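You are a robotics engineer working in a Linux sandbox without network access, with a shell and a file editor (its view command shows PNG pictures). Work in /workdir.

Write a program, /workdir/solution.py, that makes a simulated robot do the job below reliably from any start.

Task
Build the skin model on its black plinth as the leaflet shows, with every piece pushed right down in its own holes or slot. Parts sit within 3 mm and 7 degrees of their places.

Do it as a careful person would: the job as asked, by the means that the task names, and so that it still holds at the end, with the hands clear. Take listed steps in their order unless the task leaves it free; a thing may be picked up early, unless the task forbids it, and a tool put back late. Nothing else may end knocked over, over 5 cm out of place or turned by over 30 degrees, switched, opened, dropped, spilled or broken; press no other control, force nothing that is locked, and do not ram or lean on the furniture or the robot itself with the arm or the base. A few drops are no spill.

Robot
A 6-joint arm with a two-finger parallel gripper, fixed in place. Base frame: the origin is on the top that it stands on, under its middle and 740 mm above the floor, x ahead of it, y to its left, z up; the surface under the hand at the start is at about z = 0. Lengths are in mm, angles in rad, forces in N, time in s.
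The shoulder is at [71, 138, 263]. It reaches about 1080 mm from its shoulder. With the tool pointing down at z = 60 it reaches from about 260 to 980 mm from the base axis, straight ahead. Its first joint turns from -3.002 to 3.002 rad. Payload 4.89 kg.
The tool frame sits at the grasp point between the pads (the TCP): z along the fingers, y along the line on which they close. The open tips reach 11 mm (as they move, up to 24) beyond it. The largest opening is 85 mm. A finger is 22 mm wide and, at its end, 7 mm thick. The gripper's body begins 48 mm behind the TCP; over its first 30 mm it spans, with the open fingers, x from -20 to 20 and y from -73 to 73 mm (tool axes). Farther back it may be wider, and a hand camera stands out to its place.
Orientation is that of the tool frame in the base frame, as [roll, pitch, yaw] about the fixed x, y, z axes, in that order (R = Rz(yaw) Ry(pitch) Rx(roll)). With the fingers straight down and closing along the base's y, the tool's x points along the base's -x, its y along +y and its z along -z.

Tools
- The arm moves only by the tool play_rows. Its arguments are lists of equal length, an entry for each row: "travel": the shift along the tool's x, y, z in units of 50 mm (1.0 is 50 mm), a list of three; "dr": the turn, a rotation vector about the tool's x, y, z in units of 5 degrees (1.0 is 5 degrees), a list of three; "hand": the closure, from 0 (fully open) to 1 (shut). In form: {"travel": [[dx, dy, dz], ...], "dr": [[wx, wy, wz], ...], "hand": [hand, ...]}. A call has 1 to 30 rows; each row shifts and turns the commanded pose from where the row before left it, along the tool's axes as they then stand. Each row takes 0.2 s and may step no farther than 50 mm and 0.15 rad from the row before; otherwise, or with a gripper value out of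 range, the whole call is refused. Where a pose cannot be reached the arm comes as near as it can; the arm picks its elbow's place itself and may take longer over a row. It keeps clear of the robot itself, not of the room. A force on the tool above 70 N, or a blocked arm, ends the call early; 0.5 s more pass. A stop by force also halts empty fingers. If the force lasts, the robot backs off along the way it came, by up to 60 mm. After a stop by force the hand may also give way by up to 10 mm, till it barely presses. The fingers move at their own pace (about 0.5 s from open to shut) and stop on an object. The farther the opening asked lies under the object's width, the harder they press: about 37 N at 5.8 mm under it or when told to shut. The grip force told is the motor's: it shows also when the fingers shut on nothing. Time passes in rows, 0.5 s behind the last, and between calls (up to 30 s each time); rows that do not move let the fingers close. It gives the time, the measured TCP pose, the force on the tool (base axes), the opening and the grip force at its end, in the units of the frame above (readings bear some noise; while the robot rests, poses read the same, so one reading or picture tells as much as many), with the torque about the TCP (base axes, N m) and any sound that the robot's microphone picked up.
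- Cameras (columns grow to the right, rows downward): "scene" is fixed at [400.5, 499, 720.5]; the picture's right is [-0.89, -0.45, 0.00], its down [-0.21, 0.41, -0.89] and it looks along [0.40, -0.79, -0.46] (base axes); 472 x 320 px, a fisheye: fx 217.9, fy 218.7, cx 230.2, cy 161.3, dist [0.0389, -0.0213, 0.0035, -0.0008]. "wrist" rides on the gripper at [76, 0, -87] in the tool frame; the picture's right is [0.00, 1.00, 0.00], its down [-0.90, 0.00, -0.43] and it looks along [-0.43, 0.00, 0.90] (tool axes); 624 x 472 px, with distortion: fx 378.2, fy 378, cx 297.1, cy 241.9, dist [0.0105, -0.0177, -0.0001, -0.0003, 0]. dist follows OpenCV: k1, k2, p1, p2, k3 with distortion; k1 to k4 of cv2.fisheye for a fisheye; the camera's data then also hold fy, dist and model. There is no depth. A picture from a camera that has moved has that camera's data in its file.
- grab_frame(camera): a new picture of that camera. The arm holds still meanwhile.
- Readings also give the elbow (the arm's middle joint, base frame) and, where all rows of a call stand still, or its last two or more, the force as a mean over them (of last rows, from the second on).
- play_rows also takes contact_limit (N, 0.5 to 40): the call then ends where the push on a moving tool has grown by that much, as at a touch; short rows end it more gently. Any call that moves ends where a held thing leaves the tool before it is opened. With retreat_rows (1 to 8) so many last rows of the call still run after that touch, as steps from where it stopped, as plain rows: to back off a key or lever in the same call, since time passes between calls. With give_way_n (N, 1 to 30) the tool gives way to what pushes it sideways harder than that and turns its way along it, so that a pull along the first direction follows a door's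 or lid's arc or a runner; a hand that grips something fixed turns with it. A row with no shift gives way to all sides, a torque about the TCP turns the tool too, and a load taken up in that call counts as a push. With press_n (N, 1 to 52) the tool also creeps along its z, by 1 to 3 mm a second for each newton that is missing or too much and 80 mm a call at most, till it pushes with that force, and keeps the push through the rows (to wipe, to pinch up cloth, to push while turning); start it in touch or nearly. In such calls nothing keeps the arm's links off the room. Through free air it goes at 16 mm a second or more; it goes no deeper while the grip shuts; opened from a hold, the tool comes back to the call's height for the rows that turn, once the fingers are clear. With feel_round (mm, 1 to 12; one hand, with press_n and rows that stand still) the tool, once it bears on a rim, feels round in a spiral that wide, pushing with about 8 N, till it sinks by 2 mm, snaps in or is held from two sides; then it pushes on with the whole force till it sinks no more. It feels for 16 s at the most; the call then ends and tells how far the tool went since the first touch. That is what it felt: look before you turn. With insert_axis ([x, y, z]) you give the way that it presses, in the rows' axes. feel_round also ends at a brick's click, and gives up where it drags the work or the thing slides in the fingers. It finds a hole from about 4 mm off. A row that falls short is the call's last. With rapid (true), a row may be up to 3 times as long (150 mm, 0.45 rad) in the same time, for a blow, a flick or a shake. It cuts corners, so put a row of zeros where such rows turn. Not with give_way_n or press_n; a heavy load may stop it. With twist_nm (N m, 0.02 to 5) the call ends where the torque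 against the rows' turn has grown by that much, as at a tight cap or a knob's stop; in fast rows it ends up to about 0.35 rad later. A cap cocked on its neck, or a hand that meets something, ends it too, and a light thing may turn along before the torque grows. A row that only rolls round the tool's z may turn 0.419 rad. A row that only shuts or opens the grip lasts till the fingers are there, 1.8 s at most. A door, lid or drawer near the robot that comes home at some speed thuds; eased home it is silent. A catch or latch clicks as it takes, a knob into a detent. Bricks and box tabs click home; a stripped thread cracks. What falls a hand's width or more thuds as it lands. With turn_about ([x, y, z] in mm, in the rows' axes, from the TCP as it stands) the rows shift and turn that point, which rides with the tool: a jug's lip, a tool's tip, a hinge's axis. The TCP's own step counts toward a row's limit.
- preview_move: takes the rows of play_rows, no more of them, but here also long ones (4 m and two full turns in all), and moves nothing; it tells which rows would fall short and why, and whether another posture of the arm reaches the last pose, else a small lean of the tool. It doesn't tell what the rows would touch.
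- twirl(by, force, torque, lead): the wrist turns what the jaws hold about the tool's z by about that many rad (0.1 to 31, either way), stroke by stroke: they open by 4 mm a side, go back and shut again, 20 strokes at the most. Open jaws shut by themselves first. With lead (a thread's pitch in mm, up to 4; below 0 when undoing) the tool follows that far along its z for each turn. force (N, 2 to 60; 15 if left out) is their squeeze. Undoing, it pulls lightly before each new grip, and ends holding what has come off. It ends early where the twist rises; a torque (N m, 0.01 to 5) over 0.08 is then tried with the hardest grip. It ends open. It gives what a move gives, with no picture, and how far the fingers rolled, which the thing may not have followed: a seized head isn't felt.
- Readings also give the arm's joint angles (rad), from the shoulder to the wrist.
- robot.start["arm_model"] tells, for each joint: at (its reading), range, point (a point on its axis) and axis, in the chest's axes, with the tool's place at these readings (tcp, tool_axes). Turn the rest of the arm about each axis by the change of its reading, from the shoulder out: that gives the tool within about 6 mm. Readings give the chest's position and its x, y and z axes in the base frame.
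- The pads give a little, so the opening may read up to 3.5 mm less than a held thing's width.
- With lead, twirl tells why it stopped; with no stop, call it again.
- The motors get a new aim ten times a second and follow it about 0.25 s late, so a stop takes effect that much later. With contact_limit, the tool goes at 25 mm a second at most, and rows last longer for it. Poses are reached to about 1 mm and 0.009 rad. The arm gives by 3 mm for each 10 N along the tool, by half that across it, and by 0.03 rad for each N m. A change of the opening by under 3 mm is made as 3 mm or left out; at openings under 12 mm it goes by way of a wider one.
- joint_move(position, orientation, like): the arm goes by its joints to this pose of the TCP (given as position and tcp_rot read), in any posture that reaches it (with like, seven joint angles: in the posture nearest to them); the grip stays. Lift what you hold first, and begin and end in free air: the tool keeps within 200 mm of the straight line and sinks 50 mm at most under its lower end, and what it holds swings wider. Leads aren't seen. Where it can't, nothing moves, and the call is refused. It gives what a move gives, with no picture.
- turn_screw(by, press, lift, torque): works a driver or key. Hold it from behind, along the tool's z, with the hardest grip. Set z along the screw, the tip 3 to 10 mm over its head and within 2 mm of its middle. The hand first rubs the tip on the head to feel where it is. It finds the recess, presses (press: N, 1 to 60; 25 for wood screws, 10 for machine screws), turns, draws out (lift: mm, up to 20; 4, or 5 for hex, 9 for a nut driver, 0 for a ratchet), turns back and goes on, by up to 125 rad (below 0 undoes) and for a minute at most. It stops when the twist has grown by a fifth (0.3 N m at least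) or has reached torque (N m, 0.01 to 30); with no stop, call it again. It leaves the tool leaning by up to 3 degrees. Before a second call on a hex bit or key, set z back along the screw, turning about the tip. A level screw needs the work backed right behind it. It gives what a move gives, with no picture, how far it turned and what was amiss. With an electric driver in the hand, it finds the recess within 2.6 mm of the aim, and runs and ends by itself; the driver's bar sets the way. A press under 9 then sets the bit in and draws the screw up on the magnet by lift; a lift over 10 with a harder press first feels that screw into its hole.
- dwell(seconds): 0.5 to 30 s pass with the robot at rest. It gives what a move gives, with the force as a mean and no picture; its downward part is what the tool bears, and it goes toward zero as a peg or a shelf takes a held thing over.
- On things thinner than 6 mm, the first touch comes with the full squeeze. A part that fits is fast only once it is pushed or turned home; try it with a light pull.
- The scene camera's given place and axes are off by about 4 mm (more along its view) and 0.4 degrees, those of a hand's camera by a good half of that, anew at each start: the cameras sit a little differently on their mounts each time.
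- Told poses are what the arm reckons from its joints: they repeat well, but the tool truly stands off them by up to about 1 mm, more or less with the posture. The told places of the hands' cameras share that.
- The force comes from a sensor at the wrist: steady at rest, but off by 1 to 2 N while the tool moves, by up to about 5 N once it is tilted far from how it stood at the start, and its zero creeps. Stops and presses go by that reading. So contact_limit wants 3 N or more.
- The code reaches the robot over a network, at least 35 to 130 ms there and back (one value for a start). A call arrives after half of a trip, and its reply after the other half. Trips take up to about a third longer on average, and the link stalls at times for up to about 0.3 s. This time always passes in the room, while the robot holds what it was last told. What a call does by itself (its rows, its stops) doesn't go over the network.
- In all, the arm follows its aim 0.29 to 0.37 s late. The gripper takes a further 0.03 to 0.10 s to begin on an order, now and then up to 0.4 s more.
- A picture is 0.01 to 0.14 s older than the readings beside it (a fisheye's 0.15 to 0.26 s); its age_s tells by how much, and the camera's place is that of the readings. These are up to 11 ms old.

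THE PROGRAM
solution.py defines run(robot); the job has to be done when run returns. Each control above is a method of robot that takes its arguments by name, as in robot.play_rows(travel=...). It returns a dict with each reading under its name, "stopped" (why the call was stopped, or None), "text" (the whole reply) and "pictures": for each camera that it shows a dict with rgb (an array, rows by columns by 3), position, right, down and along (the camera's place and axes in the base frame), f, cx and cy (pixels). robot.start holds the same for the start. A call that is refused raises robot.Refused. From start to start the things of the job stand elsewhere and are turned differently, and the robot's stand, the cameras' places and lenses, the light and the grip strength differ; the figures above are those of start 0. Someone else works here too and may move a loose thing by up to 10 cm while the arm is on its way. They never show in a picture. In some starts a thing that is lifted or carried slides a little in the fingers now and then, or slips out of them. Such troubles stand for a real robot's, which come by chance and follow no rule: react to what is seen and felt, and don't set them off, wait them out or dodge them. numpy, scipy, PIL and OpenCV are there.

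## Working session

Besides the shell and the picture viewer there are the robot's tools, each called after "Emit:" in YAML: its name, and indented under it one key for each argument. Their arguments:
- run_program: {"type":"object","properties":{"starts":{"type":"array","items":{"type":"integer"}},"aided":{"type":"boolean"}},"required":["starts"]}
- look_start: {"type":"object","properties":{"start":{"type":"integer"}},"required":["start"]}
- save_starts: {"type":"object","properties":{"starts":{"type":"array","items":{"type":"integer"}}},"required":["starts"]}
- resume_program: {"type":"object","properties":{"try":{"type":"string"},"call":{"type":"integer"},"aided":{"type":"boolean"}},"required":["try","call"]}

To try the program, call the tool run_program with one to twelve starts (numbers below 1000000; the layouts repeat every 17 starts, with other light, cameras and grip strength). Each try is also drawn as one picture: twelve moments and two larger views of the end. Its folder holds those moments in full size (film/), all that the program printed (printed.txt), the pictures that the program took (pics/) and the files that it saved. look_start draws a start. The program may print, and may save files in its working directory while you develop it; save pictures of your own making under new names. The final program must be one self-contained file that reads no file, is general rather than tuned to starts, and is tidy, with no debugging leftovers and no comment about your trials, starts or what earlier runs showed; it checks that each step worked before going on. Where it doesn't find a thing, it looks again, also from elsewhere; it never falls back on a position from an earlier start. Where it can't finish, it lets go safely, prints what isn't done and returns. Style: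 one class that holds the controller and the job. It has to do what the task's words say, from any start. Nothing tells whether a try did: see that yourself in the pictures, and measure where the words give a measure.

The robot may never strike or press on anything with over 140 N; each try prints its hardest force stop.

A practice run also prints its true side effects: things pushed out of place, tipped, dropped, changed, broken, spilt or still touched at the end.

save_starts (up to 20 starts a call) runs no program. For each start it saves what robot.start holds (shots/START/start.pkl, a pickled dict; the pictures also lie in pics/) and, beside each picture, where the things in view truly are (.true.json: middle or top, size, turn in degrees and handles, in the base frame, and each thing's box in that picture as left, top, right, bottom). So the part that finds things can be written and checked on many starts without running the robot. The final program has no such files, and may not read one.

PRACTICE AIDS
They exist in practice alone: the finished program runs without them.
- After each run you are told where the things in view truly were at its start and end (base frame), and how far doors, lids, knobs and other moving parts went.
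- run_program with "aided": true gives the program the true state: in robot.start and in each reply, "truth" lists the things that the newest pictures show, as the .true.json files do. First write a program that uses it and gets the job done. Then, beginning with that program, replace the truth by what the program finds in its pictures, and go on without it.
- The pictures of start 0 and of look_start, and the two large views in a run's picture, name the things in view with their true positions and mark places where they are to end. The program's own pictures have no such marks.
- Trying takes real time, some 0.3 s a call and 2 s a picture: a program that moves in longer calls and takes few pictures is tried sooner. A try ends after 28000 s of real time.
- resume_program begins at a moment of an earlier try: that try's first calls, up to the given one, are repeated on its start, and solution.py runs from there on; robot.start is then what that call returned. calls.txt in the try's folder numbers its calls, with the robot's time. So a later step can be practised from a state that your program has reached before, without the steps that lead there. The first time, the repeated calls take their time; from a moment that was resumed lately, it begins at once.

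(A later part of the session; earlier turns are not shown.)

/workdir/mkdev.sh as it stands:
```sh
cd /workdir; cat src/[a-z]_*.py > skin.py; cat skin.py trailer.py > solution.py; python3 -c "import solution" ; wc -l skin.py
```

View /workdir/v/a.png

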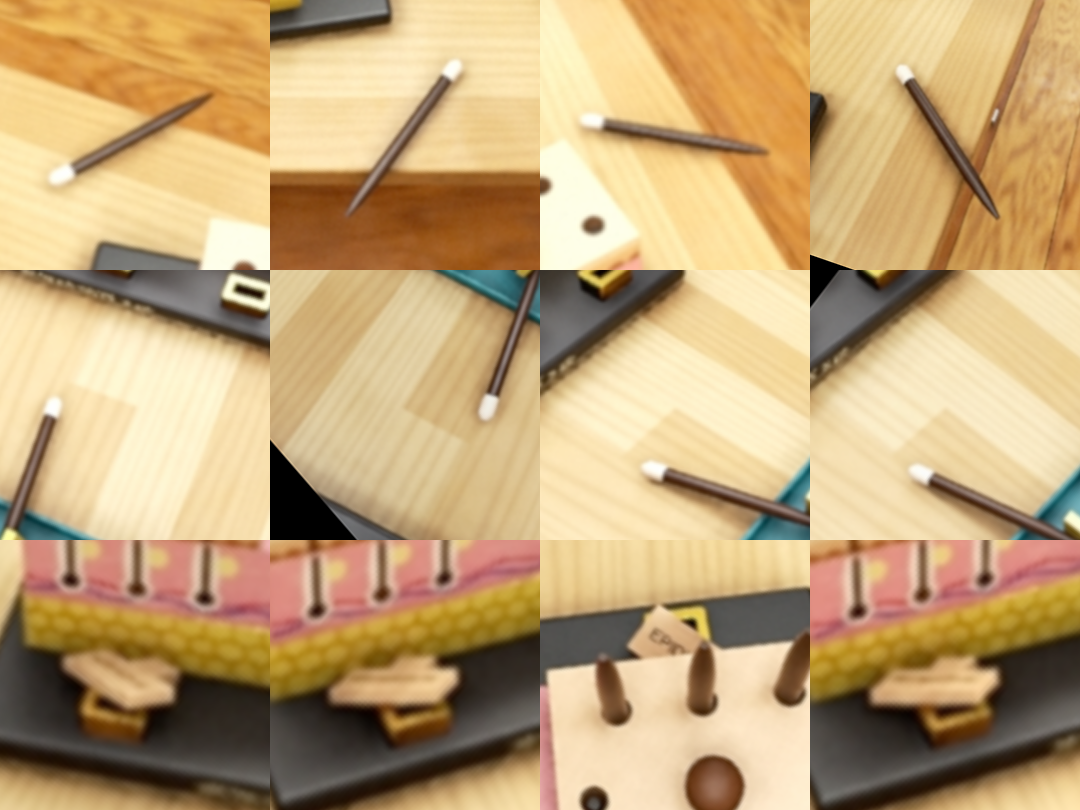

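```bash
cd /workdir && sh mkdev.sh && wc -l src/*.py skin.py && cat src/a_geometry.py src/b_shapes.py
```

```text
1687 skin.py
    93 src/a_geometry.py
   262 src/b_shapes.py
    93 src/c_arm.py
   290 src/d_vision.py
   231 src/e_planning.py
   718 src/f_job.py
  1687 skin.py
  3374 total
"""Builds the skin model on its plinth, step by step as its leaflet shows.

Every thing has a shape model that is fitted to the wrist camera's pictures. Grasps and paths are
planned round these shapes. Lengths are in mm, forces in N; a pose is a 4 x 4 matrix in the base frame.
"""
from functools import lru_cache, partial
from itertools import product
from types import SimpleNamespace as Record

import cv2
import numpy as np
from scipy.spatial.transform import Rotation

X, Y, Z = np.eye(3)
DOWN = np.diag([-1.0, 1.0, -1.0])


def changed(record, **fields):
    return Record(**vars(record) | fields)


# ---------------------------------------------------------------- poses

def turn(axis, degrees):
    return Rotation.from_rotvec(np.radians(degrees) * np.asarray(axis, float)).as_matrix()


def pose(position=(0, 0, 0), axes=np.eye(3)):
    result = np.eye(4)
    result[:3, :3], result[:3, 3] = axes, position
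    return result


def flat(x, y, z=0.0, yaw=0.0):
    return pose((x, y, z), turn(Z, yaw))


def moved(frame, shift):
    result = frame.copy()
    result[..., :3, 3] += shift
    return result


def carry(frame, points):
    """Points given in a frame, or in a stack of frames, expressed in the parent frame."""
    points = np.asarray(points, float)
    origin = frame[..., :3, 3] if points.ndim == 1 else frame[..., None, :3, 3]
    return points @ np.swapaxes(frame[..., :3, :3], -1, -2) + origin


def inverse(frame):
    return np.linalg.inv(frame)


def twist(start, end):
    """Rotation vector, in base axes, that takes the first pose's axes to the second's."""
    return Rotation.from_matrix(end[:3, :3] @ start[:3, :3].T).as_rotvec()


def stepped(frame, shift, rotation, pivot):
    axes = Rotation.from_rotvec(rotation).as_matrix()
    return pose(axes @ (frame[:3, 3] - pivot) + pivot + shift, axes @ frame[:3, :3])


def paced(path, step):
    """Poses at even steps along a path of poses, its first left out."""
    moves = [(b[:3, 3] - a[:3, 3], twist(a, b)) for a, b in zip(path, path[1:])]
    lengths = np.array([max(np.linalg.norm(shift) / step, np.linalg.norm(rotation) / 0.14, 1e-6)
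                        for shift, rotation in moves])
    ends, poses = np.cumsum(lengths), []
    for along in np.linspace(0, ends[-1], int(np.ceil(ends[-1] - 1e-3)) + 1)[1:]:
        k = min(np.searchsorted(ends, along), len(moves) - 1)
        share = 1 - (ends[k] - along) / lengths[k]
        poses.append(stepped(path[k], share * moves[k][0], share * moves[k][1], path[k][:3, 3]))
    return poses


def unit(vectors):
    return vectors / np.maximum(np.linalg.norm(vectors, axis=-1, keepdims=True), 1e-9)


def angle_between(a, b):
    return np.degrees(np.arccos(np.clip(np.sum(unit(a) * unit(b), axis=-1), -1, 1)))


def heading(frame):
    return np.degrees(np.arctan2(frame[1, 0], frame[0, 0]))


def level(frame):
    return flat(*frame[:3, 3], heading(frame))


# ---------------------------------------------------------------- shapes
# A shape has solids (for clearance), outlines (convex point sets whose edges are sought in pictures),
# probes (colour samples that pick it out on the table) and, if it is handled, grips.

def box(x, y, low, high, length, width, axes=np.eye(3)):
    half = np.array([length, width, high - low]) / 2
    return Record(frame=pose((x, y, (low + high) / 2), axes), half=half, round=False)


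def rod(x, y, low, high, radius, axes=np.eye(3)):
    solid = box(x, y, low, high, 2 * radius, 2 * radius, axes)
    solid.round = True
    return solid


def corners(solid):
    return carry(solid.frame, np.array(list(product((-1, 1), repeat=3))) * solid.half)


def skin(solid, spacing=14.0):
    """Points spread over a solid's surface."""
    grid = np.array(list(product(*(np.linspace(-1, 1, int(2 * h / spacing) + 3) for h in solid.half))))
    grid = grid[np.abs(grid).max(1) == 1]
    if solid.round:
        grid[:, :2] /= np.maximum(np.linalg.norm(grid[:, :2], axis=1, keepdims=True), 1)
    return carry(solid.frame, grid * solid.half)


def lathe(profile, x=0.0, y=0.0, count=24):
    angles = np.linspace(0, 2 * np.pi, count, endpoint=False)
    return np.array([(x + radius * np.cos(a), y + radius * np.sin(a), z) for radius, z in profile for a in angles])


def patch(x, y, z, length, width, across=2, along=2):
    return np.array([(x + a, y + b, z) for a in np.linspace(-length, length, along) / 2
                     for b in np.linspace(-width, width, across) / 2])


def border(z, length, width, count=6):
    points = patch(0, 0, z, length, width, count, count)
    return points[np.abs(points[:, :2] / (length / 2, width / 2)).max(1) > 0.999]


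def outline(points, colour, joined=False, face=None, weight=1.0):
    """Joined outlines make up one silhouette; one that lies in a face is given that face's outward normal."""
    return Record(points=points, colour=colour, joined=joined, face=face, weight=weight)


def grip(frame, width, contact, foci, tilts, depths, shifts=(0,), cost=0.0):
    """Fingers close along a frame's y, on contact points (x, z), with their tips round one of the foci (x, z)."""
    return Record(frame=frame, width=width, contact=np.insert(np.array(contact, float), 1, 0, axis=1),
                  ways=list(product(foci, tilts, depths, shifts)), cost=cost)


def shape(kind, solids, outlines, probes, grips=(), symmetry=1, colour=None, entry=0.0):
    points = np.vstack([skin(solid) for solid in solids])
    return Record(kind=kind, small=kind in ("plug", "vessel", "hair", "tab"), solids=solids, outlines=outlines,
                  probes=probes, grips=grips, symmetry=symmetry, colour=colour, entry=entry, points=points,
                  middle=(points.min(0) + points.max(0)) / 2, size=np.ptp(points, axis=0))


def layer(colour, length, height, through, blind, entry):
    """A block with holes (x, y, radius) that go right through it, those for the posts first, and blind ones."""
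    body = box(0, 0, 0, height, length, 56)
    outlines = [outline(corners(body)[(corners(body) - body.frame[:3, 3]) @ face > 0], "any", face=face, weight=0.5)
                for face in (X, -X, Y, -Y, Z, -Z)]
    outlines += [outline(lathe([(radius, height)], x, y), "shade", face=Z) for x, y, radius in through + blind]
    outlines += [outline(lathe([(radius, 0)], x, y), "shade", face=-Z) for x, y, radius in through]
    probes = [("hole", np.array([(x, y, height) for x, y, _ in through + blind]), 0.6),
              (colour, patch(0, 0, height, length - 16, 36, 3, 7), 0.4),
              (colour, border(height, length + 24, 80), -0.2)]
    balance, grips = (through[0][0] + through[1][0]) / 4, []
    for (yaw, sign), roll in product(((0, 1), (180, -1)), (0, 90, 180, 270)):
        width, depth = (height, 56) if roll % 180 else (56, height)
        frame = body.frame @ pose(axes=turn(X, roll) @ turn(Z, yaw))
        contact = list(product(sign * np.arange(-70, 41, 2), np.arange(1, depth, 2) - depth / 2))
        grips += [grip(frame, width, contact, [(sign * (balance + offset), depth / 2)], range(-60, 61, 10),
                       (9, 12, 16, 22), cost=(offset / 20) ** 2) for offset in ((0, 20) if roll else (0, -10, 10, 20, 32))]
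    return shape("layer", [body], outlines, probes, grips, 1, colour, entry)


def blob_probes(colour, ring):
    return [(colour, lathe([(4, 0)], count=6), 1.0), (colour, lathe([(ring, 0)], count=12), -0.8)]


def plug(colour, profile):
    """A round piece on a single peg."""
    top, radius = profile[-1][1], max(r for r, _ in profile)
    waist = [z for r, z in profile if r == radius]
    outlines = [outline(lathe(profile), colour, True), outline(lathe([(2.9, 0), (3.8, 1), (3.8, 12)]), colour, True)]
    spine = np.arange(waist[0], waist[-1] + 0.1, 0.5)
    foci = [(0, z) for z in np.linspace(waist[0] + 2, waist[-1] - 2, 2 if top < 30 else 3)]
    grips = [grip(pose(), 2 * radius, [(0, z) for z in spine], foci, range(-180, 180, 15), (2, 5, 8, 12), (-6, 0, 6))]
    return shape("plug", [rod(0, 0, 12, top, radius), rod(0, 0, 0, 12, 3.8)], outlines, blob_probes(colour, 32),
                 grips, 24, colour, 12.0)


TUBE = np.array([0, 0, 21.5])


def vessel(colour):
    lying = turn(X, 90)
    rail = box(0, 0, 12, 16, 10, 44)
    outlines = [outline(carry(pose(TUBE, lying), lathe([(7.5, -27), (7.5, 27)])), colour, True),
                outline(corners(rail), colour, True)]
    outlines += [outline(lathe([(2, 0), (2.5, 1), (2.5, 12)], 0, y), colour, True) for y in (-14, 14)]
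    solids = [rod(0, 0, -5.5, 48.5, 7.5, lying), rail, rod(0, -14, 0, 12, 2.6), rod(0, 14, 0, 12, 2.6)]
    grips = [grip(pose(), 54, lathe([(6, 0)])[:, :2] + (0, 21.5), [(0, 21.5)], range(-180, 180, 10), (-2, 1, 4, 7),
                  (-5, 0, 5)),
             grip(flat(0, 0, 0, 90), 15, [(x, 21.5) for x in range(-26, 27)], [(x, 21.5) for x in (-10, 0, 10)],
                  range(-45, 46, 15), (3, 6), cost=4.0)]
    return shape("vessel", solids, outlines, blob_probes(colour, 45), grips, 2, colour, 12.0)


def hair():
    outlines = [outline(lathe([(3.9, 10), (4, 86), (2.8, 96), (0.8, 106)]), "hair", True)]
    grips = [grip(pose(), 8, [(0, z) for z in range(56, 87)], [(0, 76)], range(-90, 91, 15), (2, 6, 11, 16),
                  (-8, -4, 0, 4, 8))]
    return shape("hair", [rod(0, 0, 0, 106, 4)], outlines, blob_probes("hair", 70), grips, 24, "hair", 54.0)


def tab(colour):
    solids = [box(0, 0, 15, 36, 46, 6), box(0, 0, 0, 15, 16, 6)]
    grips = [grip(flat(0, 0, 0, 90), 46, list(product((-2, 2), range(16, 36))), [(0, 27)], range(-90, 91, 10), (-3, 0, 3, 6, 9),
                  (-5, 0, 5)),
             grip(pose(), 6, list(product(range(-22, 23, 2), range(16, 36, 2))), [(0, 27)], range(-60, 61, 15), (2, 8),
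                  cost=2.0)]
    return shape("tab", solids, [outline(corners(solid), colour, True) for solid in solids],
                 blob_probes(colour, 40), grips, 2, colour, 12.0)


PLINTH_TOP, SLOT_TOP, POST_TOP = 18.0, 30.0, 99.0
SLOTS, SLOT_ROW = (-78.0, 12.0, 90.0), -45.0
POSTS, POST_ROW = (-113.0, -41.0), 35.0


def plinth():
    slab = box(0, 0, 0, PLINTH_TOP, 280, 125)
    solids = [slab] + [rod(x, POST_ROW, PLINTH_TOP, POST_TOP, 3.8) for x in POSTS]
    solids += [box(x, SLOT_ROW, PLINTH_TOP, SLOT_TOP, 26, 16) for x in SLOTS]
    outlines = [outline(corners(box(0, 0, -2, PLINTH_TOP - 1.5, 279, 124.2)), "shade", weight=0.4)]
    for x in SLOTS:
        outlines += [outline(patch(x, SLOT_ROW, SLOT_TOP, 25.8, 16), "light", face=Z),
                     outline(patch(x, SLOT_ROW, SLOT_TOP, 17, 6.9), "shade", face=Z)]
    probes = [("grey", patch(0, 10, 12, 260, 85, 4, 8), 0.4), ("grey", patch(0, -45, 12, 260, 24, 2, 4), 0.2),
              ("grey", border(12, 305, 150), -0.4), ("glint", np.array([(x, SLOT_ROW, SLOT_TOP) for x in SLOTS]), 0.4)]
    return shape("plinth", solids, outlines, probes)


def tray_solids(length, width):
    solids = [box(0, 0, 0, 4, length, width)]
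    solids += [box(0, side * (width / 2 - 2), 0, 14, length, 4) for side in (-1, 1)]
    return solids + [box(side * (length / 2 - 2), 0, 0, 14, 4, width) for side in (-1, 1)]


def tray_outline(length, width, colour):
    rim = [lathe([(10, 2), (10, 13)], x, y, 12) for x, y, _ in patch(0, 0, 0, length - 21, width - 21)]
    return outline(np.vstack(rim), colour)


HAIR_RACK, TAB_RACK = [(x, 75, 4) for x in (-70, -35, 0)], [(x, 32, 4) for x in (-70, -5, 60)]


def parts_tray():
    racks = [box(0, -15, 4, 18, 180, 36), box(58.5, -72, 4, 18.5, 75, 56), box(-35, 75, 4, 36, 110, 30)]
    solids = tray_solids(220, 220) + racks + [box(x, y, 4, 15, 27, 16.5) for x, y, _ in TAB_RACK]
    outlines = [tray_outline(220, 220, "teal")] + [outline(corners(rack), "grey") for rack in racks]
    probes = [("teal", patch(-45, -70, 10, 90, 50, 3, 4), 0.4), ("teal", patch(65, 78, 10, 60, 36, 2, 3), 0.3),
              ("teal", border(10, 208, 208), 0.3), ("teal", border(10, 250, 250), -0.4),
              ("teal", np.vstack([patch(0, -15, 18, 160, 16, 2, 5), patch(58, -72, 18, 50, 36)]), -0.4)]
    return shape("tray", solids, outlines, probes)


def layer_tray():
    probes = [("grey", border(10, 268, 238, 9), 1.0), ("grey", border(10, 304, 274, 9), -1.0)]
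    probes += [(colour, patch(0, 0, 10, 240, 210, 8, 6), 2.0) for colour in ("yellow", "pink")]
    return shape("tray", tray_solids(280, 250), [tray_outline(280, 250, "grey")], probes)


def leaflet():
    board = box(0, -19.5, -20, 285, 420, 4, turn(X, -29.7))
    solids = [board, box(0, 10, 0, 4, 420, 175)]
    solids += [box(x, y, 0, top, 4, 40) for x in (-126, 126) for y, top in ((-20, 130), (20, 160), (65, 120))]
    probes = [("white", carry(board.frame, patch(0, 0, h, 390, 0, 1, 9)), 0.25) for h in (-138, -50, 50, 138)]
    probes += [("white", patch(0, -115, 0, 390, 0, 1, 9), -0.4)]
    probes += [("white", carry(board.frame, patch(0, 0, h, 460, 0, 1, 2)), -0.2) for h in (-138, 0, 138)]
    grips = [grip(board.frame @ flat(0, 0, 0, yaw), 4, list(product(range(-99, 100, 3), range(110, 152, 3))),
                  [(x, 152.5) for x in (0, -40, 40, -80, 80)], (0, -20, 20), (22,)) for yaw in (0, 180)]
    return shape("leaflet", solids, [outline(corners(board), "white")], probes, grips)


def catalogue():
    """The shape of each thing, by name."""
    def holes(middle, *rows):
        return [(x - middle, y, radius) for xs, y, radius in rows for x in xs]

    posts, hairs = (POSTS, 14, 4.2), ((-105, -78, -51), -13, 4.6)
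    shapes = {
        "leaflet": leaflet(), "plinth": plinth(), "parts tray": parts_tray(), "layer tray": layer_tray(),
        "fat layer": layer("yellow", 250, 30, holes(0, posts), holes(0, ((75, 108), 14, 3.1), ((75, 108), -14, 3.1)), 81.0),
        "dermis layer": layer("pink", 175, 40, holes(-37.5, posts, hairs), holes(-37.5, ((-7, 35), -13, 4.1), ((14,), 11, 4.1)), 51.0),
        "epidermis layer": layer("beige", 95, 14, holes(-77.5, posts, hairs, ((-77,), 14, 4.1)), [], 11.0),
        "artery": vessel("red"), "vein": vessel("blue"),
        "nerve ending": plug("green", [(8.4, 12), (8.4, 34), (7.3, 36.6), (5, 38.4), (1, 39)]),
        "oil gland": plug("orange", [(6, 12), (8.2, 14.5), (8.2, 33.3), (6.5, 35.8), (3, 36)]),
        "sweat gland": plug("purple", [(8.1, 12.5), (8.1, 33.2), (6, 36), (2.5, 38)]),
        "mole": plug("brown", [(8.5, 12), (8.5, 20.5), (7.3, 23), (4, 24.6), (1, 25)]),
        "epidermis tab": tab("beige"), "dermis tab": tab("pink"), "fat tab": tab("yellow")}
    return shapes | dict.fromkeys(STEPS[5], hair())


# The leaflet's steps. Each piece has a carrier, and the place of its foot in the carrier's frame.
STEPS = [
    {"fat layer": ("plinth", (0, POST_ROW - 14, PLINTH_TOP))},
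    {"dermis layer": ("plinth", (-37.5, POST_ROW - 14, PLINTH_TOP + 30))},
    {"epidermis layer": ("plinth", (-77.5, POST_ROW - 14, PLINTH_TOP + 70))},
    {"artery": ("fat layer", (75, 0, 18)), "vein": ("fat layer", (108, 0, 18))},
    {"mole": ("epidermis layer", (0.5, 14, 2)), "oil gland": ("dermis layer", (30.5, -13, 28)),
     "nerve ending": ("dermis layer", (51.5, 11, 28)), "sweat gland": ("dermis layer", (72.5, -13, 28))},
    {"first hair": ("epidermis layer", (-27.5, -13, -40)), "second hair": ("epidermis layer", (-0.5, -13, -40)),
     "third hair": ("epidermis layer", (26.5, -13, -40))},
    {name: ("plinth", (x, SLOT_ROW, PLINTH_TOP)) for name, x in zip(("epidermis tab", "dermis tab", "fat tab"), SLOTS)}]
SEATS = {name: seat for step in STEPS for name, seat in step.items()}


def solids_at(form, frame):
    return [Record(frame=frame @ solid.frame, half=solid.half, round=solid.round) for solid in form.solids]


def clearance(points, radii, solids, limit=30.0):
    """Distance, up to limit, from each sphere to the nearest solid."""
    cloud = points.reshape(-1, 3).astype(np.float32)
    reach = limit + np.max(radii)
    distance = np.full(len(cloud), reach, np.float32)
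    low, high = cloud.min(0) - reach, cloud.max(0) + reach
    for solid in solids:
        centre, axes = solid.frame[:3, 3].astype(np.float32), solid.frame[:3, :3].astype(np.float32)
        extent = np.abs(axes) @ solid.half
        if np.any(centre + extent < low) or np.any(centre - extent > high):
            continue
        x, y, z = np.abs(axes.T @ (cloud - centre).T)
        half = solid.half.astype(np.float32)
        excess = [np.hypot(x, y) - half[0], z - half[2]] if solid.round else [x - half[0], y - half[1], z - half[2]]
        outside = np.sqrt(sum(np.maximum(e, 0) ** 2 for e in excess))
        distance = np.minimum(distance, outside + np.minimum(np.maximum.reduce(excess), 0))
    return np.minimum(distance.reshape(points.shape[:-1]) - radii, limit)


def in_sight(eyes, points, solids):
    """Whether the line from each point to its eye passes all solids, taken as boxes."""
    eyes, points = np.broadcast_arrays(eyes, points)
    if not solids or not points.size:
        return np.ones(points.shape[:-1], bool)
    frames, half = inverse(np.array([s.frame for s in solids])), np.array([s.half for s in solids])[:, None]
    start = carry(frames, points.reshape(-1, 3))
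    way = carry(frames, eyes.reshape(-1, 3)) - start
    way = np.where(np.abs(way) < 1e-6, 1e-6, way)
    a, b = (-half - start) / way, (half - start) / way
    enter, leave = np.minimum(a, b).max(-1), np.maximum(a, b).min(-1)
    return ~np.any((enter < leave) & (leave > 0.01) & (enter < 1), 0).reshape(points.shape[:-1])
```

```bash
cd /workdir && cat src/c_arm.py
```

```text
# ---------------------------------------------------------------- the arm

ROOT = np.array([60.0, 0.0, 263.0])
SIDE, UPPER, FORE, WRIST, HAND = 135.0, 425.0, 392.0, 100.0, 242.0
JOINT_LOW = np.array([-2.3, -1.5, 0.22, -1.05, 0.35, -2.98])
JOINT_HIGH = np.array([2.0, 1.85, 2.75, 4.65, 2.8, 2.98])
OPEN = 85.0
CAMERA_PLACE = np.array([76.0, 0.0, -87.0])
SHOULDER = rod(0, 105, -105, 105, 60, turn(X, 90))


def spare_travel(joints):
    """How far the joints are from their ends, and the upper arm from leaning back into the robot's body."""
    leaning = joints[..., 1] - np.interp(joints[..., 0], (0.2, 0.45, 1.2, 2.0), (-1.0, -0.38, -0.25, 0.02))
    return np.minimum(np.minimum(joints - JOINT_LOW, JOINT_HIGH - joints).min(-1), 3 * leaning)


def joints_for(tools):
    """Joint angles (elbow up) for a stack of tool poses, and whether each is reached."""
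    x, z = tools[..., :3, 0], tools[..., :3, 2]
    centre = tools[..., :3, 3] - HAND * z - ROOT
    radius = np.maximum(np.hypot(centre[..., 0], centre[..., 1]), SIDE)
    base = np.arctan2(centre[..., 1], centre[..., 0]) - np.arcsin(SIDE / radius)
    out = np.stack([np.cos(base), np.sin(base), 0 * base], -1)
    side = np.cross(Z, out)
    back = unit(np.cross(side, z))
    wrist = centre + WRIST * back
    ahead, up = np.sum(wrist * out, -1), wrist[..., 2]
    elbow = np.arccos(np.clip((ahead ** 2 + up ** 2 - UPPER ** 2 - FORE ** 2) / (2 * UPPER * FORE), -1, 1))
    shoulder = np.arctan2(ahead, up) - np.arctan2(FORE * np.sin(elbow), UPPER + FORE * np.cos(elbow))
    pitch = shoulder + elbow - np.arctan2(back[..., 2], -np.sum(back * out, -1))
    lean = np.arccos(np.clip(np.sum(side * z, -1), -1, 1))
    roll = np.arctan2(np.sum(np.cross(back, x) * z, -1), np.sum(back * x, -1))
    joints = np.stack([base, shoulder, elbow, (pitch + 1.35) % (2 * np.pi) - 1.35, lean, roll], -1)
    return joints, (spare_travel(joints) > 0) & (radius > SIDE + 60)


def arm_at(joints):
    """Tool poses, and spheres (centres, radii) round the links, for a stack of joint angles."""
    base, shoulder, elbow, pitch, lean, roll = (joints[:, k, None] for k in range(6))
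    out = np.cos(base) * X + np.sin(base) * Y
    side = np.cross(Z, out)
    bend = ROOT + UPPER * (np.sin(shoulder) * out + np.cos(shoulder) * Z)
    wrist = bend + FORE * (np.sin(shoulder + elbow) * out + np.cos(shoulder + elbow) * Z)
    back = -np.cos(shoulder + elbow - pitch) * out + np.sin(shoulder + elbow - pitch) * Z
    centre = wrist + SIDE * side - WRIST * back
    z = np.cos(lean) * side + np.sin(lean) * np.cross(back, side)
    x = np.cos(roll) * back + np.sin(roll) * np.cross(z, back)
    tools = np.tile(np.eye(4), (len(joints), 1, 1))
    tools[:, :3] = np.stack([x, np.cross(z, x), z, centre + HAND * z], -1)
    links = [(ROOT + (bend - ROOT) / 5 + SIDE * side, bend + SIDE * side, 10, 52),
             (bend - 10 * side, bend + 160 * side, 4, 62), (bend, wrist, 10, 46),
             (wrist - 25 * side, wrist + 100 * side, 4, 45), (centre + 125 * back, centre, 4, 45),
             (centre - 25 * z, centre + 115 * z, 6, 42)]
    centres = np.stack([a + (b - a) * k / (count - 1) for a, b, count, _ in links for k in range(count)], 1)
    return tools, centres, np.array([radius for _, _, count, radius in links for _ in range(count)], float)


def tip_reach(gap):
    """How far the finger tips stand beyond the TCP at an opening."""
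    return np.sqrt(57.15 ** 2 - (gap / 2 - 6) ** 2) - 32.3


@lru_cache(64)
def hand_spheres(gap):
    """Spheres (centres, radii) in the tool frame round the fingers, their links, the body and the camera."""
    pad, tip = gap / 2, tip_reach(gap)
    finger = [(x, pad + y, tip - z, 1) for x in (-10, -5, 0, 5, 10) for y in (1, 6) for z in (1, 5)]
    finger += [(x, pad + 3.5, tip - z, 3.5) for x in (-7.5, 7.5) for z in range(9, 38, 5)]
    finger += [(x, pad + 6, tip - z, 6) for x in (-3.5, 3.5) for z in range(14, 40, 6)]
    knee = np.array([pad + 24.5, tip - 50])
    knuckle = np.array([55 + 9 * gap / OPEN, -65 - 20 * (gap / OPEN) ** 2])
    hinge = np.array([pad + 7.5, tip - 44])
    for a, b, count, half_width, radius in ((hinge, knee, 3, 7, 7.5), (knee, knuckle, 6, 7, 9),
                                           (hinge, np.array([13, -77]), 4, 12, 7.5)):
        finger += [(x, *(a + (b - a) * k / (count - 1)), radius)
                   for k in range(count) for x in (-half_width, half_width)]
    finger += [(0, 12, -68, 21), (0, 32, -82, 21)]
    body = [(0, 0, -122, 41), (-45, 10, -92, 19), (-45, -10, -92, 19), (-45, 0, -110, 21),
            (48, 0, -116, 12), (80, 8, -99, 21), (80, -8, -99, 21)]
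    spheres = np.vstack([finger, np.array(finger) * (1, -1, 1, 1), body])
    return spheres[:, :3], spheres[:, 3]


def hand_outline(gap):
    """Convex blocks, in the tool frame, that cover the fingers as the wrist camera sees them."""
    pad, tip = gap / 2, tip_reach(gap)
    profiles = [(10, [(pad, tip - 1), (pad + 6, tip - 1), (pad + 12, tip - 10), (pad + 12, tip - 45), (pad, tip - 45)]),
                (15, [(pad + 1, tip - 38), (pad + 30, tip - 42), (75, -75), (pad + 1, -75)])]
    return [np.array([(x, sign * y, z) for x in (-half, half) for y, z in profile])
            for half, profile in profiles for sign in (1, -1)]
```

```bash
cd /workdir && cat src/d_vision.py
```

```text
# ---------------------------------------------------------------- pictures

# Hue (degrees), saturation and value ranges of the materials.
COLOURS = {
    "red": ((-9, 10), (0.5, 2), (0.25, 2)), "blue": ((207, 252), (0.4, 2), (0.1, 2)),
    "green": ((85, 145), (0.35, 2), (0.08, 2)), "purple": ((248, 300), (0.33, 2), (0.1, 2)),
    "orange": ((16, 44), (0.66, 2), (0.35, 2)), "brown": ((0, 27), (0.33, 2), (0.05, 0.68)),
    "hair": ((0, 32), (0.4, 2), (0.04, 0.48)), "teal": ((170, 198), (0.35, 2), (0.15, 2)),
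    "yellow": ((46, 68), (0.26, 2), (0.3, 2)), "pink": ((-35, 9), (0.08, 0.65), (0.35, 2)),
    "beige": ((17, 75), (-1, 0.65), (0.62, 2)),
    "white": ((-360, 360), (-1, 0.2), (0.45, 2)), "grey": ((-360, 360), (-1, 0.27), (-1, 0.72))}
GLARING = {"pink": ((-75, 12), (0, 0.2), (0.88, 2))}
SHADED = {"beige": ((17, 52), (0.07, 0.8), (0.15, 2)), "yellow": ((36, 50), (0.58, 2), (0.15, 0.85)),
          "green": ((60, 90), (0.45, 2), (0.08, 0.7)), "pink": ((-25, 20), (0.35, 2), (0.1, 0.8)),
          "red": ((5, 32), (0.75, 2), (0.15, 0.75)), "blue": ((170, 260), (0.12, 2), (0.05, 0.5))}


def make_view(picture, tool, gap, mount):
    """A wrist picture with its camera; mount corrects the camera's told place."""
    axes = Rotation.from_matrix(np.array([picture[key] for key in ("right", "down", "along")]).T).as_matrix()
    told = pose(picture["position"], axes)
    return Record(rgb=np.array(picture["rgb"], np.uint8), told=told, camera=told @ mount, tool=tool, gap=gap,
                  focal=np.array([picture["f"], picture["fy"]]), centre=np.array([picture["cx"], picture["cy"]]),
                  radial=np.array(picture["dist"], float)[:2], maps={}, load=[])


def smooth(view):
    """The picture without its grain, from 0 to 1."""
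    if "smooth" not in view.maps:
        view.maps["smooth"] = cv2.GaussianBlur(view.rgb.astype(np.float32) / 255, (0, 0), 0.7)
    return view.maps["smooth"]


def project(view, points):
    """Pixels of points in the base frame; those behind or far beside the camera land outside the picture."""
    local = (points - view.camera[:3, 3]) @ view.camera[:3, :3]
    plane = local[..., :2] / np.maximum(local[..., 2:], 1.0)
    square = np.minimum(np.sum(plane ** 2, -1, keepdims=True), 1.5)
    return view.centre + view.focal * plane * (1 + view.radial[0] * square + view.radial[1] * square ** 2)


def sample(image, pixels):
    pixels = np.clip(pixels, -9, 9999).astype(np.float32)
    return cv2.remap(image, pixels[..., 0], pixels[..., 1], cv2.INTER_LINEAR)


def membership(hsv, ranges):
    middle = sum(ranges[0]) / 2
    channels = ((hsv[..., 0] - middle + 180) % 360 - 180 + middle, hsv[..., 1], hsv[..., 2])
    return np.prod([np.clip(np.minimum(channel - low, high - channel) / soft + 0.5, 0, 1)
                    for channel, (low, high), soft in zip(channels, ranges, (8, 0.12, 0.06))], 0)


def colour_map(view, colour, sides=False):
    """How much each pixel looks like a material's lit top or, with sides, like any part of it, from 0 to 1."""
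    if (colour, sides) not in view.maps:
        red = smooth(view)[..., 0]
        if colour in ("light", "shade"):
            result = red if colour == "light" else 1 - red
        elif colour in ("hole", "glint"):
            kind = cv2.MORPH_BLACKHAT if colour == "hole" else cv2.MORPH_TOPHAT
            spots = np.clip(cv2.morphologyEx(red, kind, np.ones((19, 19))) / 0.4, 0, 1)
            result = cv2.dilate(spots, np.ones((5, 5)))
        else:
            hsv = cv2.cvtColor(smooth(view), cv2.COLOR_RGB2HSV)
            tables = [table for table in (COLOURS, GLARING, SHADED if sides else {}) if colour in table]
            result = np.max([membership(hsv, table[colour]) for table in tables], 0)
            if colour == "beige" and not sides:
                result *= np.clip((0.6 - hsv[..., 1]) / 0.4, 0, 1)
        view.maps[colour, sides] = np.ascontiguousarray(result, np.float32)
    return view.maps[colour, sides]


def blank_out(mask, view, points, margin):
    hull = cv2.convexHull(np.clip(project(view, points), -9999, 9999).astype(np.int32))
    cv2.fillConvexPoly(mask, hull, 0)
    cv2.polylines(mask, [hull], True, 0, 2 * margin + 1)


def open_map(view):
    """1 where the picture shows the room, 0 on the fingers and at its edge."""
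    if "open" not in view.maps:
        mask = np.zeros(view.rgb.shape[:2], np.float32)
        mask[5:-5, 5:-5] = 1
        for block in hand_outline(view.gap):
            blank_out(mask, view, carry(view.tool, block), 10 if np.allclose(view.camera, view.told) else 3)
        view.maps["open"] = mask
    return view.maps["open"]


def edge_points(view, form, frame, blockers):
    """Points on the shape's visible outlines, with their outward picture normals and outline numbers."""
    eye, found, hulls = view.camera[:3, 3], [], {}
    for number, part in enumerate(form.outlines):
        points = carry(frame, part.points)
        depth = (points - eye) @ view.camera[:3, 2]
        if depth.max() < 30:
            continue
        if part.face is not None:
            normal = frame[:3, :3] @ part.face
            if unit(eye - points[0]) @ normal < 0.25 or (part.colour == "any" and normal[2] < 0.5):
                continue
        points = points[depth > 10]
        pixels = project(view, points)
        ring = cv2.convexHull(pixels.astype(np.float32), clockwise=False, returnPoints=False).ravel()
        if len(ring) < 3:
            continue
        following = np.roll(ring, -1)
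        sides = pixels[following] - pixels[ring]
        lengths = np.maximum(np.linalg.norm(sides, axis=1), 1e-6)
        normals = sides[:, ::-1] * (1, -1) / lengths[:, None]
        ends = np.cumsum(lengths)
        count = int(np.clip(ends[-1] / 3, 10, 90) * np.clip(ends[-1] / 900, 1, 8))
        along = (np.arange(count) + 0.5) * ends[-1] / count
        side = np.searchsorted(ends, along)
        share = (1 - (ends[side] - along) / lengths[side])[:, None]
        near, far = (1 - share) / depth[depth > 10][ring[side], None], share / depth[depth > 10][following[side], None]
        found.append(((points[ring[side]] * near + points[following[side]] * far) / (near + far), normals[side],
                      np.full(count, number)))
        if part.joined:
            hulls[number] = (normals, np.sum(normals * pixels[ring], 1))
    if not found:
        return np.zeros((0, 3)), np.zeros((0, 2)), np.zeros(0, int)
    points, normals, numbers = (np.concatenate(column) for column in zip(*found))
    pixels = project(view, points)
    keep = sample(open_map(view), pixels[None])[0] > 0.99
    for number, (planes, offsets) in hulls.items():
        keep &= (numbers == number) | ((pixels @ planes.T - offsets).max(1) > 1.5)
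    keep[keep] = in_sight(eye, points[keep], blockers + view.load)
    return points[keep], normals[keep], numbers[keep]


def edge_offsets(view, form, pixels, normals, numbers, reach):
    """How far along each normal the shape's edge lies in the picture, and whether one was found."""
    steps = np.arange(-reach - 2.5, reach + 2.6, 0.5)
    tracks = pixels[:, None] + normals[:, None] * steps[:, None]
    profile = sample(smooth(view), tracks)
    slope = np.linalg.norm(profile[:, 2:] - profile[:, :-2], axis=-1)
    member = np.ones(tracks.shape[:2], np.float32)
    colours = np.array([part.colour for part in form.outlines])[numbers]
    for colour in set(colours) - {"any"}:
        member[colours == colour] = sample(colour_map(view, colour, True), tracks[colours == colour])
    if form.kind in ("plug", "vessel", "hair"):
        member = np.maximum(member, np.clip(1.1 - 5 * profile.max(-1), 0, 0.5))
    inside, outside = (member[:, :-10] + member[:, 2:-8]) / 2, (member[:, 8:-2] + member[:, 10:]) / 2
    contrast = inside - outside
    if form.grips and form.kind != "leaflet":
        change = np.linalg.norm(profile[:, 2:-8] - profile[:, 8:-2], axis=-1)
        contrast = np.where((colours == "shade")[:, None], contrast, np.maximum(contrast, inside * change))
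    middle = slope[:, 4:-4]
    peak = (middle >= slope[:, 3:-5]) & (middle >= slope[:, 5:-3]) & (middle > 0.02) & (contrast > 0.12)
    peak &= sample(open_map(view), tracks[:, 5:-5]) > 0.99
    score = peak * np.sqrt(middle) * contrast / (1 + (steps[5:-5] / reach) ** 2)
    rows, best = np.arange(len(pixels)), score.argmax(1)
    before, at, after = (slope[rows, best + 4 + k] for k in (-1, 0, 1))
    fine = 0.25 * (after - before) / np.maximum(2 * at - before - after, 1e-6)
    return steps[best + 5] + np.clip(fine, -0.3, 0.3), score.max(1) > 0


def edge_equations(view, form, frame, blockers, reach):
    """Weighted rows for a small move of the shape and of the camera, and counts of matched and visible edge."""
    points, normals, numbers = edge_points(view, form, frame, blockers)
    if len(points) < 6:
        return np.zeros((0, 6)), np.zeros((0, 6)), np.zeros(0), 0.0, 0.0
    offsets, found = edge_offsets(view, form, project(view, points), normals, numbers, reach)
    local = (points - view.camera[:3, 3]) @ view.camera[:3, :3]
    pull = np.c_[normals, -np.sum(normals * local[:, :2], 1) / local[:, 2]] * view.focal[0] / local[:, 2:]
    world = pull @ view.camera[:3, :3].T
    by_shape = np.c_[world, np.cross(points - carry(frame, form.middle), world)]
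    by_camera = -np.c_[pull, np.cross(local, pull)]
    weight = np.array([part.weight for part in form.outlines])[numbers]
    root = np.sqrt(found * weight / (1 + (offsets / (0.3 * reach)) ** 2) / (0.25 + len(points) / 150))
    matched = np.sum(found / (1 + (offsets / np.hypot(1.2, 0.5 * view.focal[0] / local[:, 2])) ** 4))
    return by_shape * root[:, None], by_camera * root[:, None], offsets * root, matched, float(len(points))


def prior_equations(form, frame, expected, spread, axes):
    """Rows that hold a pose near the expected one; spread is in mm and degrees, along and about axes."""
    rows = np.kron(np.eye(2), axes.T) / np.r_[spread[:3], np.radians(spread[3:])][:, None]
    return rows, rows @ np.r_[carry(expected, form.middle) - carry(frame, form.middle), twist(frame, expected)]


def fit(form, frame, views, blockers, spread, reaches=(8, 5, 3, 2, 2), axes=np.eye(3), expected=None):
    """Fits a shape's pose to the pictures. Gives the pose, the share of its edge that matches, and how much is seen."""
    expected = frame if expected is None else expected
    for reach in reaches:
        rows, values = prior_equations(form, frame, expected, spread, axes)
        edges = [edge_equations(view, form, frame, blockers, reach) for view in views]
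        rows, values = np.vstack([rows] + [e[0] for e in edges]), np.concatenate([values] + [e[2] for e in edges])
        step = np.linalg.solve(rows.T @ rows, rows.T @ values)
        frame = stepped(frame, step[:3], step[3:], carry(frame, form.middle))
    seen = sum(e[4] for e in edges)
    return Record(pose=frame, match=sum(e[3] for e in edges) / max(seen, 1), seen=seen,
                  matches=[e[3] / max(e[4], 1) for e in edges], counts=[e[4] for e in edges])


def evidence(result):
    """By how much a fit's matched edge outweighs its unmatched edge."""
    return result.seen * (result.match - 0.45)


def table_map(views, colour, grid, covers):
    """Mean colour membership, over the views that show them, of a grid of points."""
    total, count = np.zeros(grid.shape[:2], np.float32), np.zeros(grid.shape[:2], np.float32)
    for view in views:
        mask = open_map(view).copy()
        for points in covers:
            if np.min((points - view.camera[:3, 3]) @ view.camera[:3, 2]) > -100:
                blank_out(mask, view, points, 4)
        pixels = project(view, grid)
        shown = sample(mask, pixels)
        total += shown * sample(colour_map(view, colour), pixels)
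        count += shown
    return total / np.maximum(count, 0.8)


def spot(form, views, centre, radius, covers, floors, count):
    """Best places (score, pose) for a shape's probes on the table within a square round centre."""
    cell = 2.5 if form.small else 4.0
    pad = int(max(np.linalg.norm(points[:, :2], axis=1).max() for _, points, _ in form.probes) / cell) + 2
    size = 2 * int(radius / cell) + 1
    ticks = (np.arange(size + 2 * pad) - size // 2 - pad) * cell
    grid = np.stack(np.meshgrid(centre[0] + ticks, centre[1] + ticks, [0.0], indexing="ij"), -1)[:, :, 0]
    options = list(product(floors, [0] if form.small else range(0, 360, 5)))
    maps, best, choice = {}, np.full((size, size), -9, np.float32), np.zeros((size, size), int)
    for number, (z, yaw) in enumerate(options):
        score = np.zeros_like(best)
        for colour, points, weight in form.probes:
            key = (colour, z + points[0, 2])
            if key not in maps:
                maps[key] = table_map(views, colour, grid + key[1] * Z, covers)
            cells = np.rint((points @ turn(Z, yaw).T)[:, :2] / cell).astype(int) + pad
            score += sum(maps[key][i:i + size, j:j + size] for i, j in cells) * np.float32(weight / len(points))
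        choice[score > best] = number
        best = np.maximum(best, score)
    places = []
    for _ in range(count):
        i, j = np.unravel_index(best.argmax(), best.shape)
        z, yaw = options[choice[i, j]]
        places.append((float(best[i, j]), flat(*grid[i + pad, j + pad, :2], z, yaw)))
        cv2.circle(best, (int(j), int(i)), int(35 / cell), -9, -1)
    return places


def blob_middle(form, views, middle, covers):
    """The middle of the volume near a point that has the shape's colour in the pictures."""
    reach = form.size.max() / 2 + 8
    ticks = np.linspace(-reach, reach, 27)
    ball = np.stack(np.meshgrid(ticks, ticks, ticks), -1).reshape(27, -1, 3)
    for _ in range(3):
        share = table_map(views, form.colour, middle + ball, covers)
        share *= (np.linalg.norm(ball, axis=-1) < reach) & (ball[..., 2] + middle[2] > 0)
        weights = np.maximum(share - 0.72 * share.max(), 1e-9)
        middle = middle + np.tensordot(weights, ball, 2) / weights.sum()
    return middle


def scallop_balance(frame, views, blockers):
    """Above zero if the pictures show the scallops on the epidermis's sides along its lower edge, where they belong."""
    along, heights, balance = np.arange(-44, 44.1, 0.5), np.arange(-1, 16), 0.0
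    between_hairs = np.abs(along[:, None] - (-27, 0, 27)).min(1) > 4.5
    for view, side in product(views, (-1, 1)):
        eye = view.camera[:3, 3]
        points = carry(frame, [[(x, 28.2 * side, z) for x in along] for z in heights])
        if side * unit(eye - frame[:3, 3]) @ frame[:3, 1] > 0.5:
            pixels = project(view, points)
            shown = sample(open_map(view), pixels) * in_sight(eye, points, blockers) * between_hairs
            tone = np.log(sample(smooth(view), pixels)[..., 1] + 0.02)
            ripple = np.abs((np.gradient(tone, axis=1) * shown) @ np.exp(2j * np.pi * along / 9.5))
            balance += np.mean(ripple * np.clip(7 - heights, -2, 2))
    return balance


RESTS = {"plug": (0, 90, 180), "vessel": (0, 81), "hair": (90,), "tab": (90,), "layer": (0, 90, -90, 180)}


def resting_axes(form):
    """Ways in which a piece may stand, lean or lie; for a layer, with its length along x."""
    if form.kind == "layer":
        leans = [(0, 0), (12, 0), (-12, 0), (25, 0), (-25, 0), (0, 20), (0, -20)]
        return [turn(Y, pitch) @ turn(X, roll + extra) @ turn(Z, yaw)
                for (pitch, extra), roll, yaw in product(leans, range(0, 360, 90), (0, 180))]
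    if form.kind == "vessel":
        return [turn(Z, yaw) @ turn(Y, tilt) for tilt in (0, 35, -35, 81, -81, 120, -120) for yaw in range(0, 180, 30)]
    tilts = {"plug": (35, 90, 140), "hair": (90, 70), "tab": (0, 90)}[form.kind]
    yaws = range(0, 360, 15 if form.kind == "hair" else 30)
    leaning = [turn(Z, yaw) @ turn(X, tilt) for tilt in tilts for yaw in yaws]
    return leaning + [turn(X, tilt) for tilt in (0, 180) if form.kind == "plug"]
```

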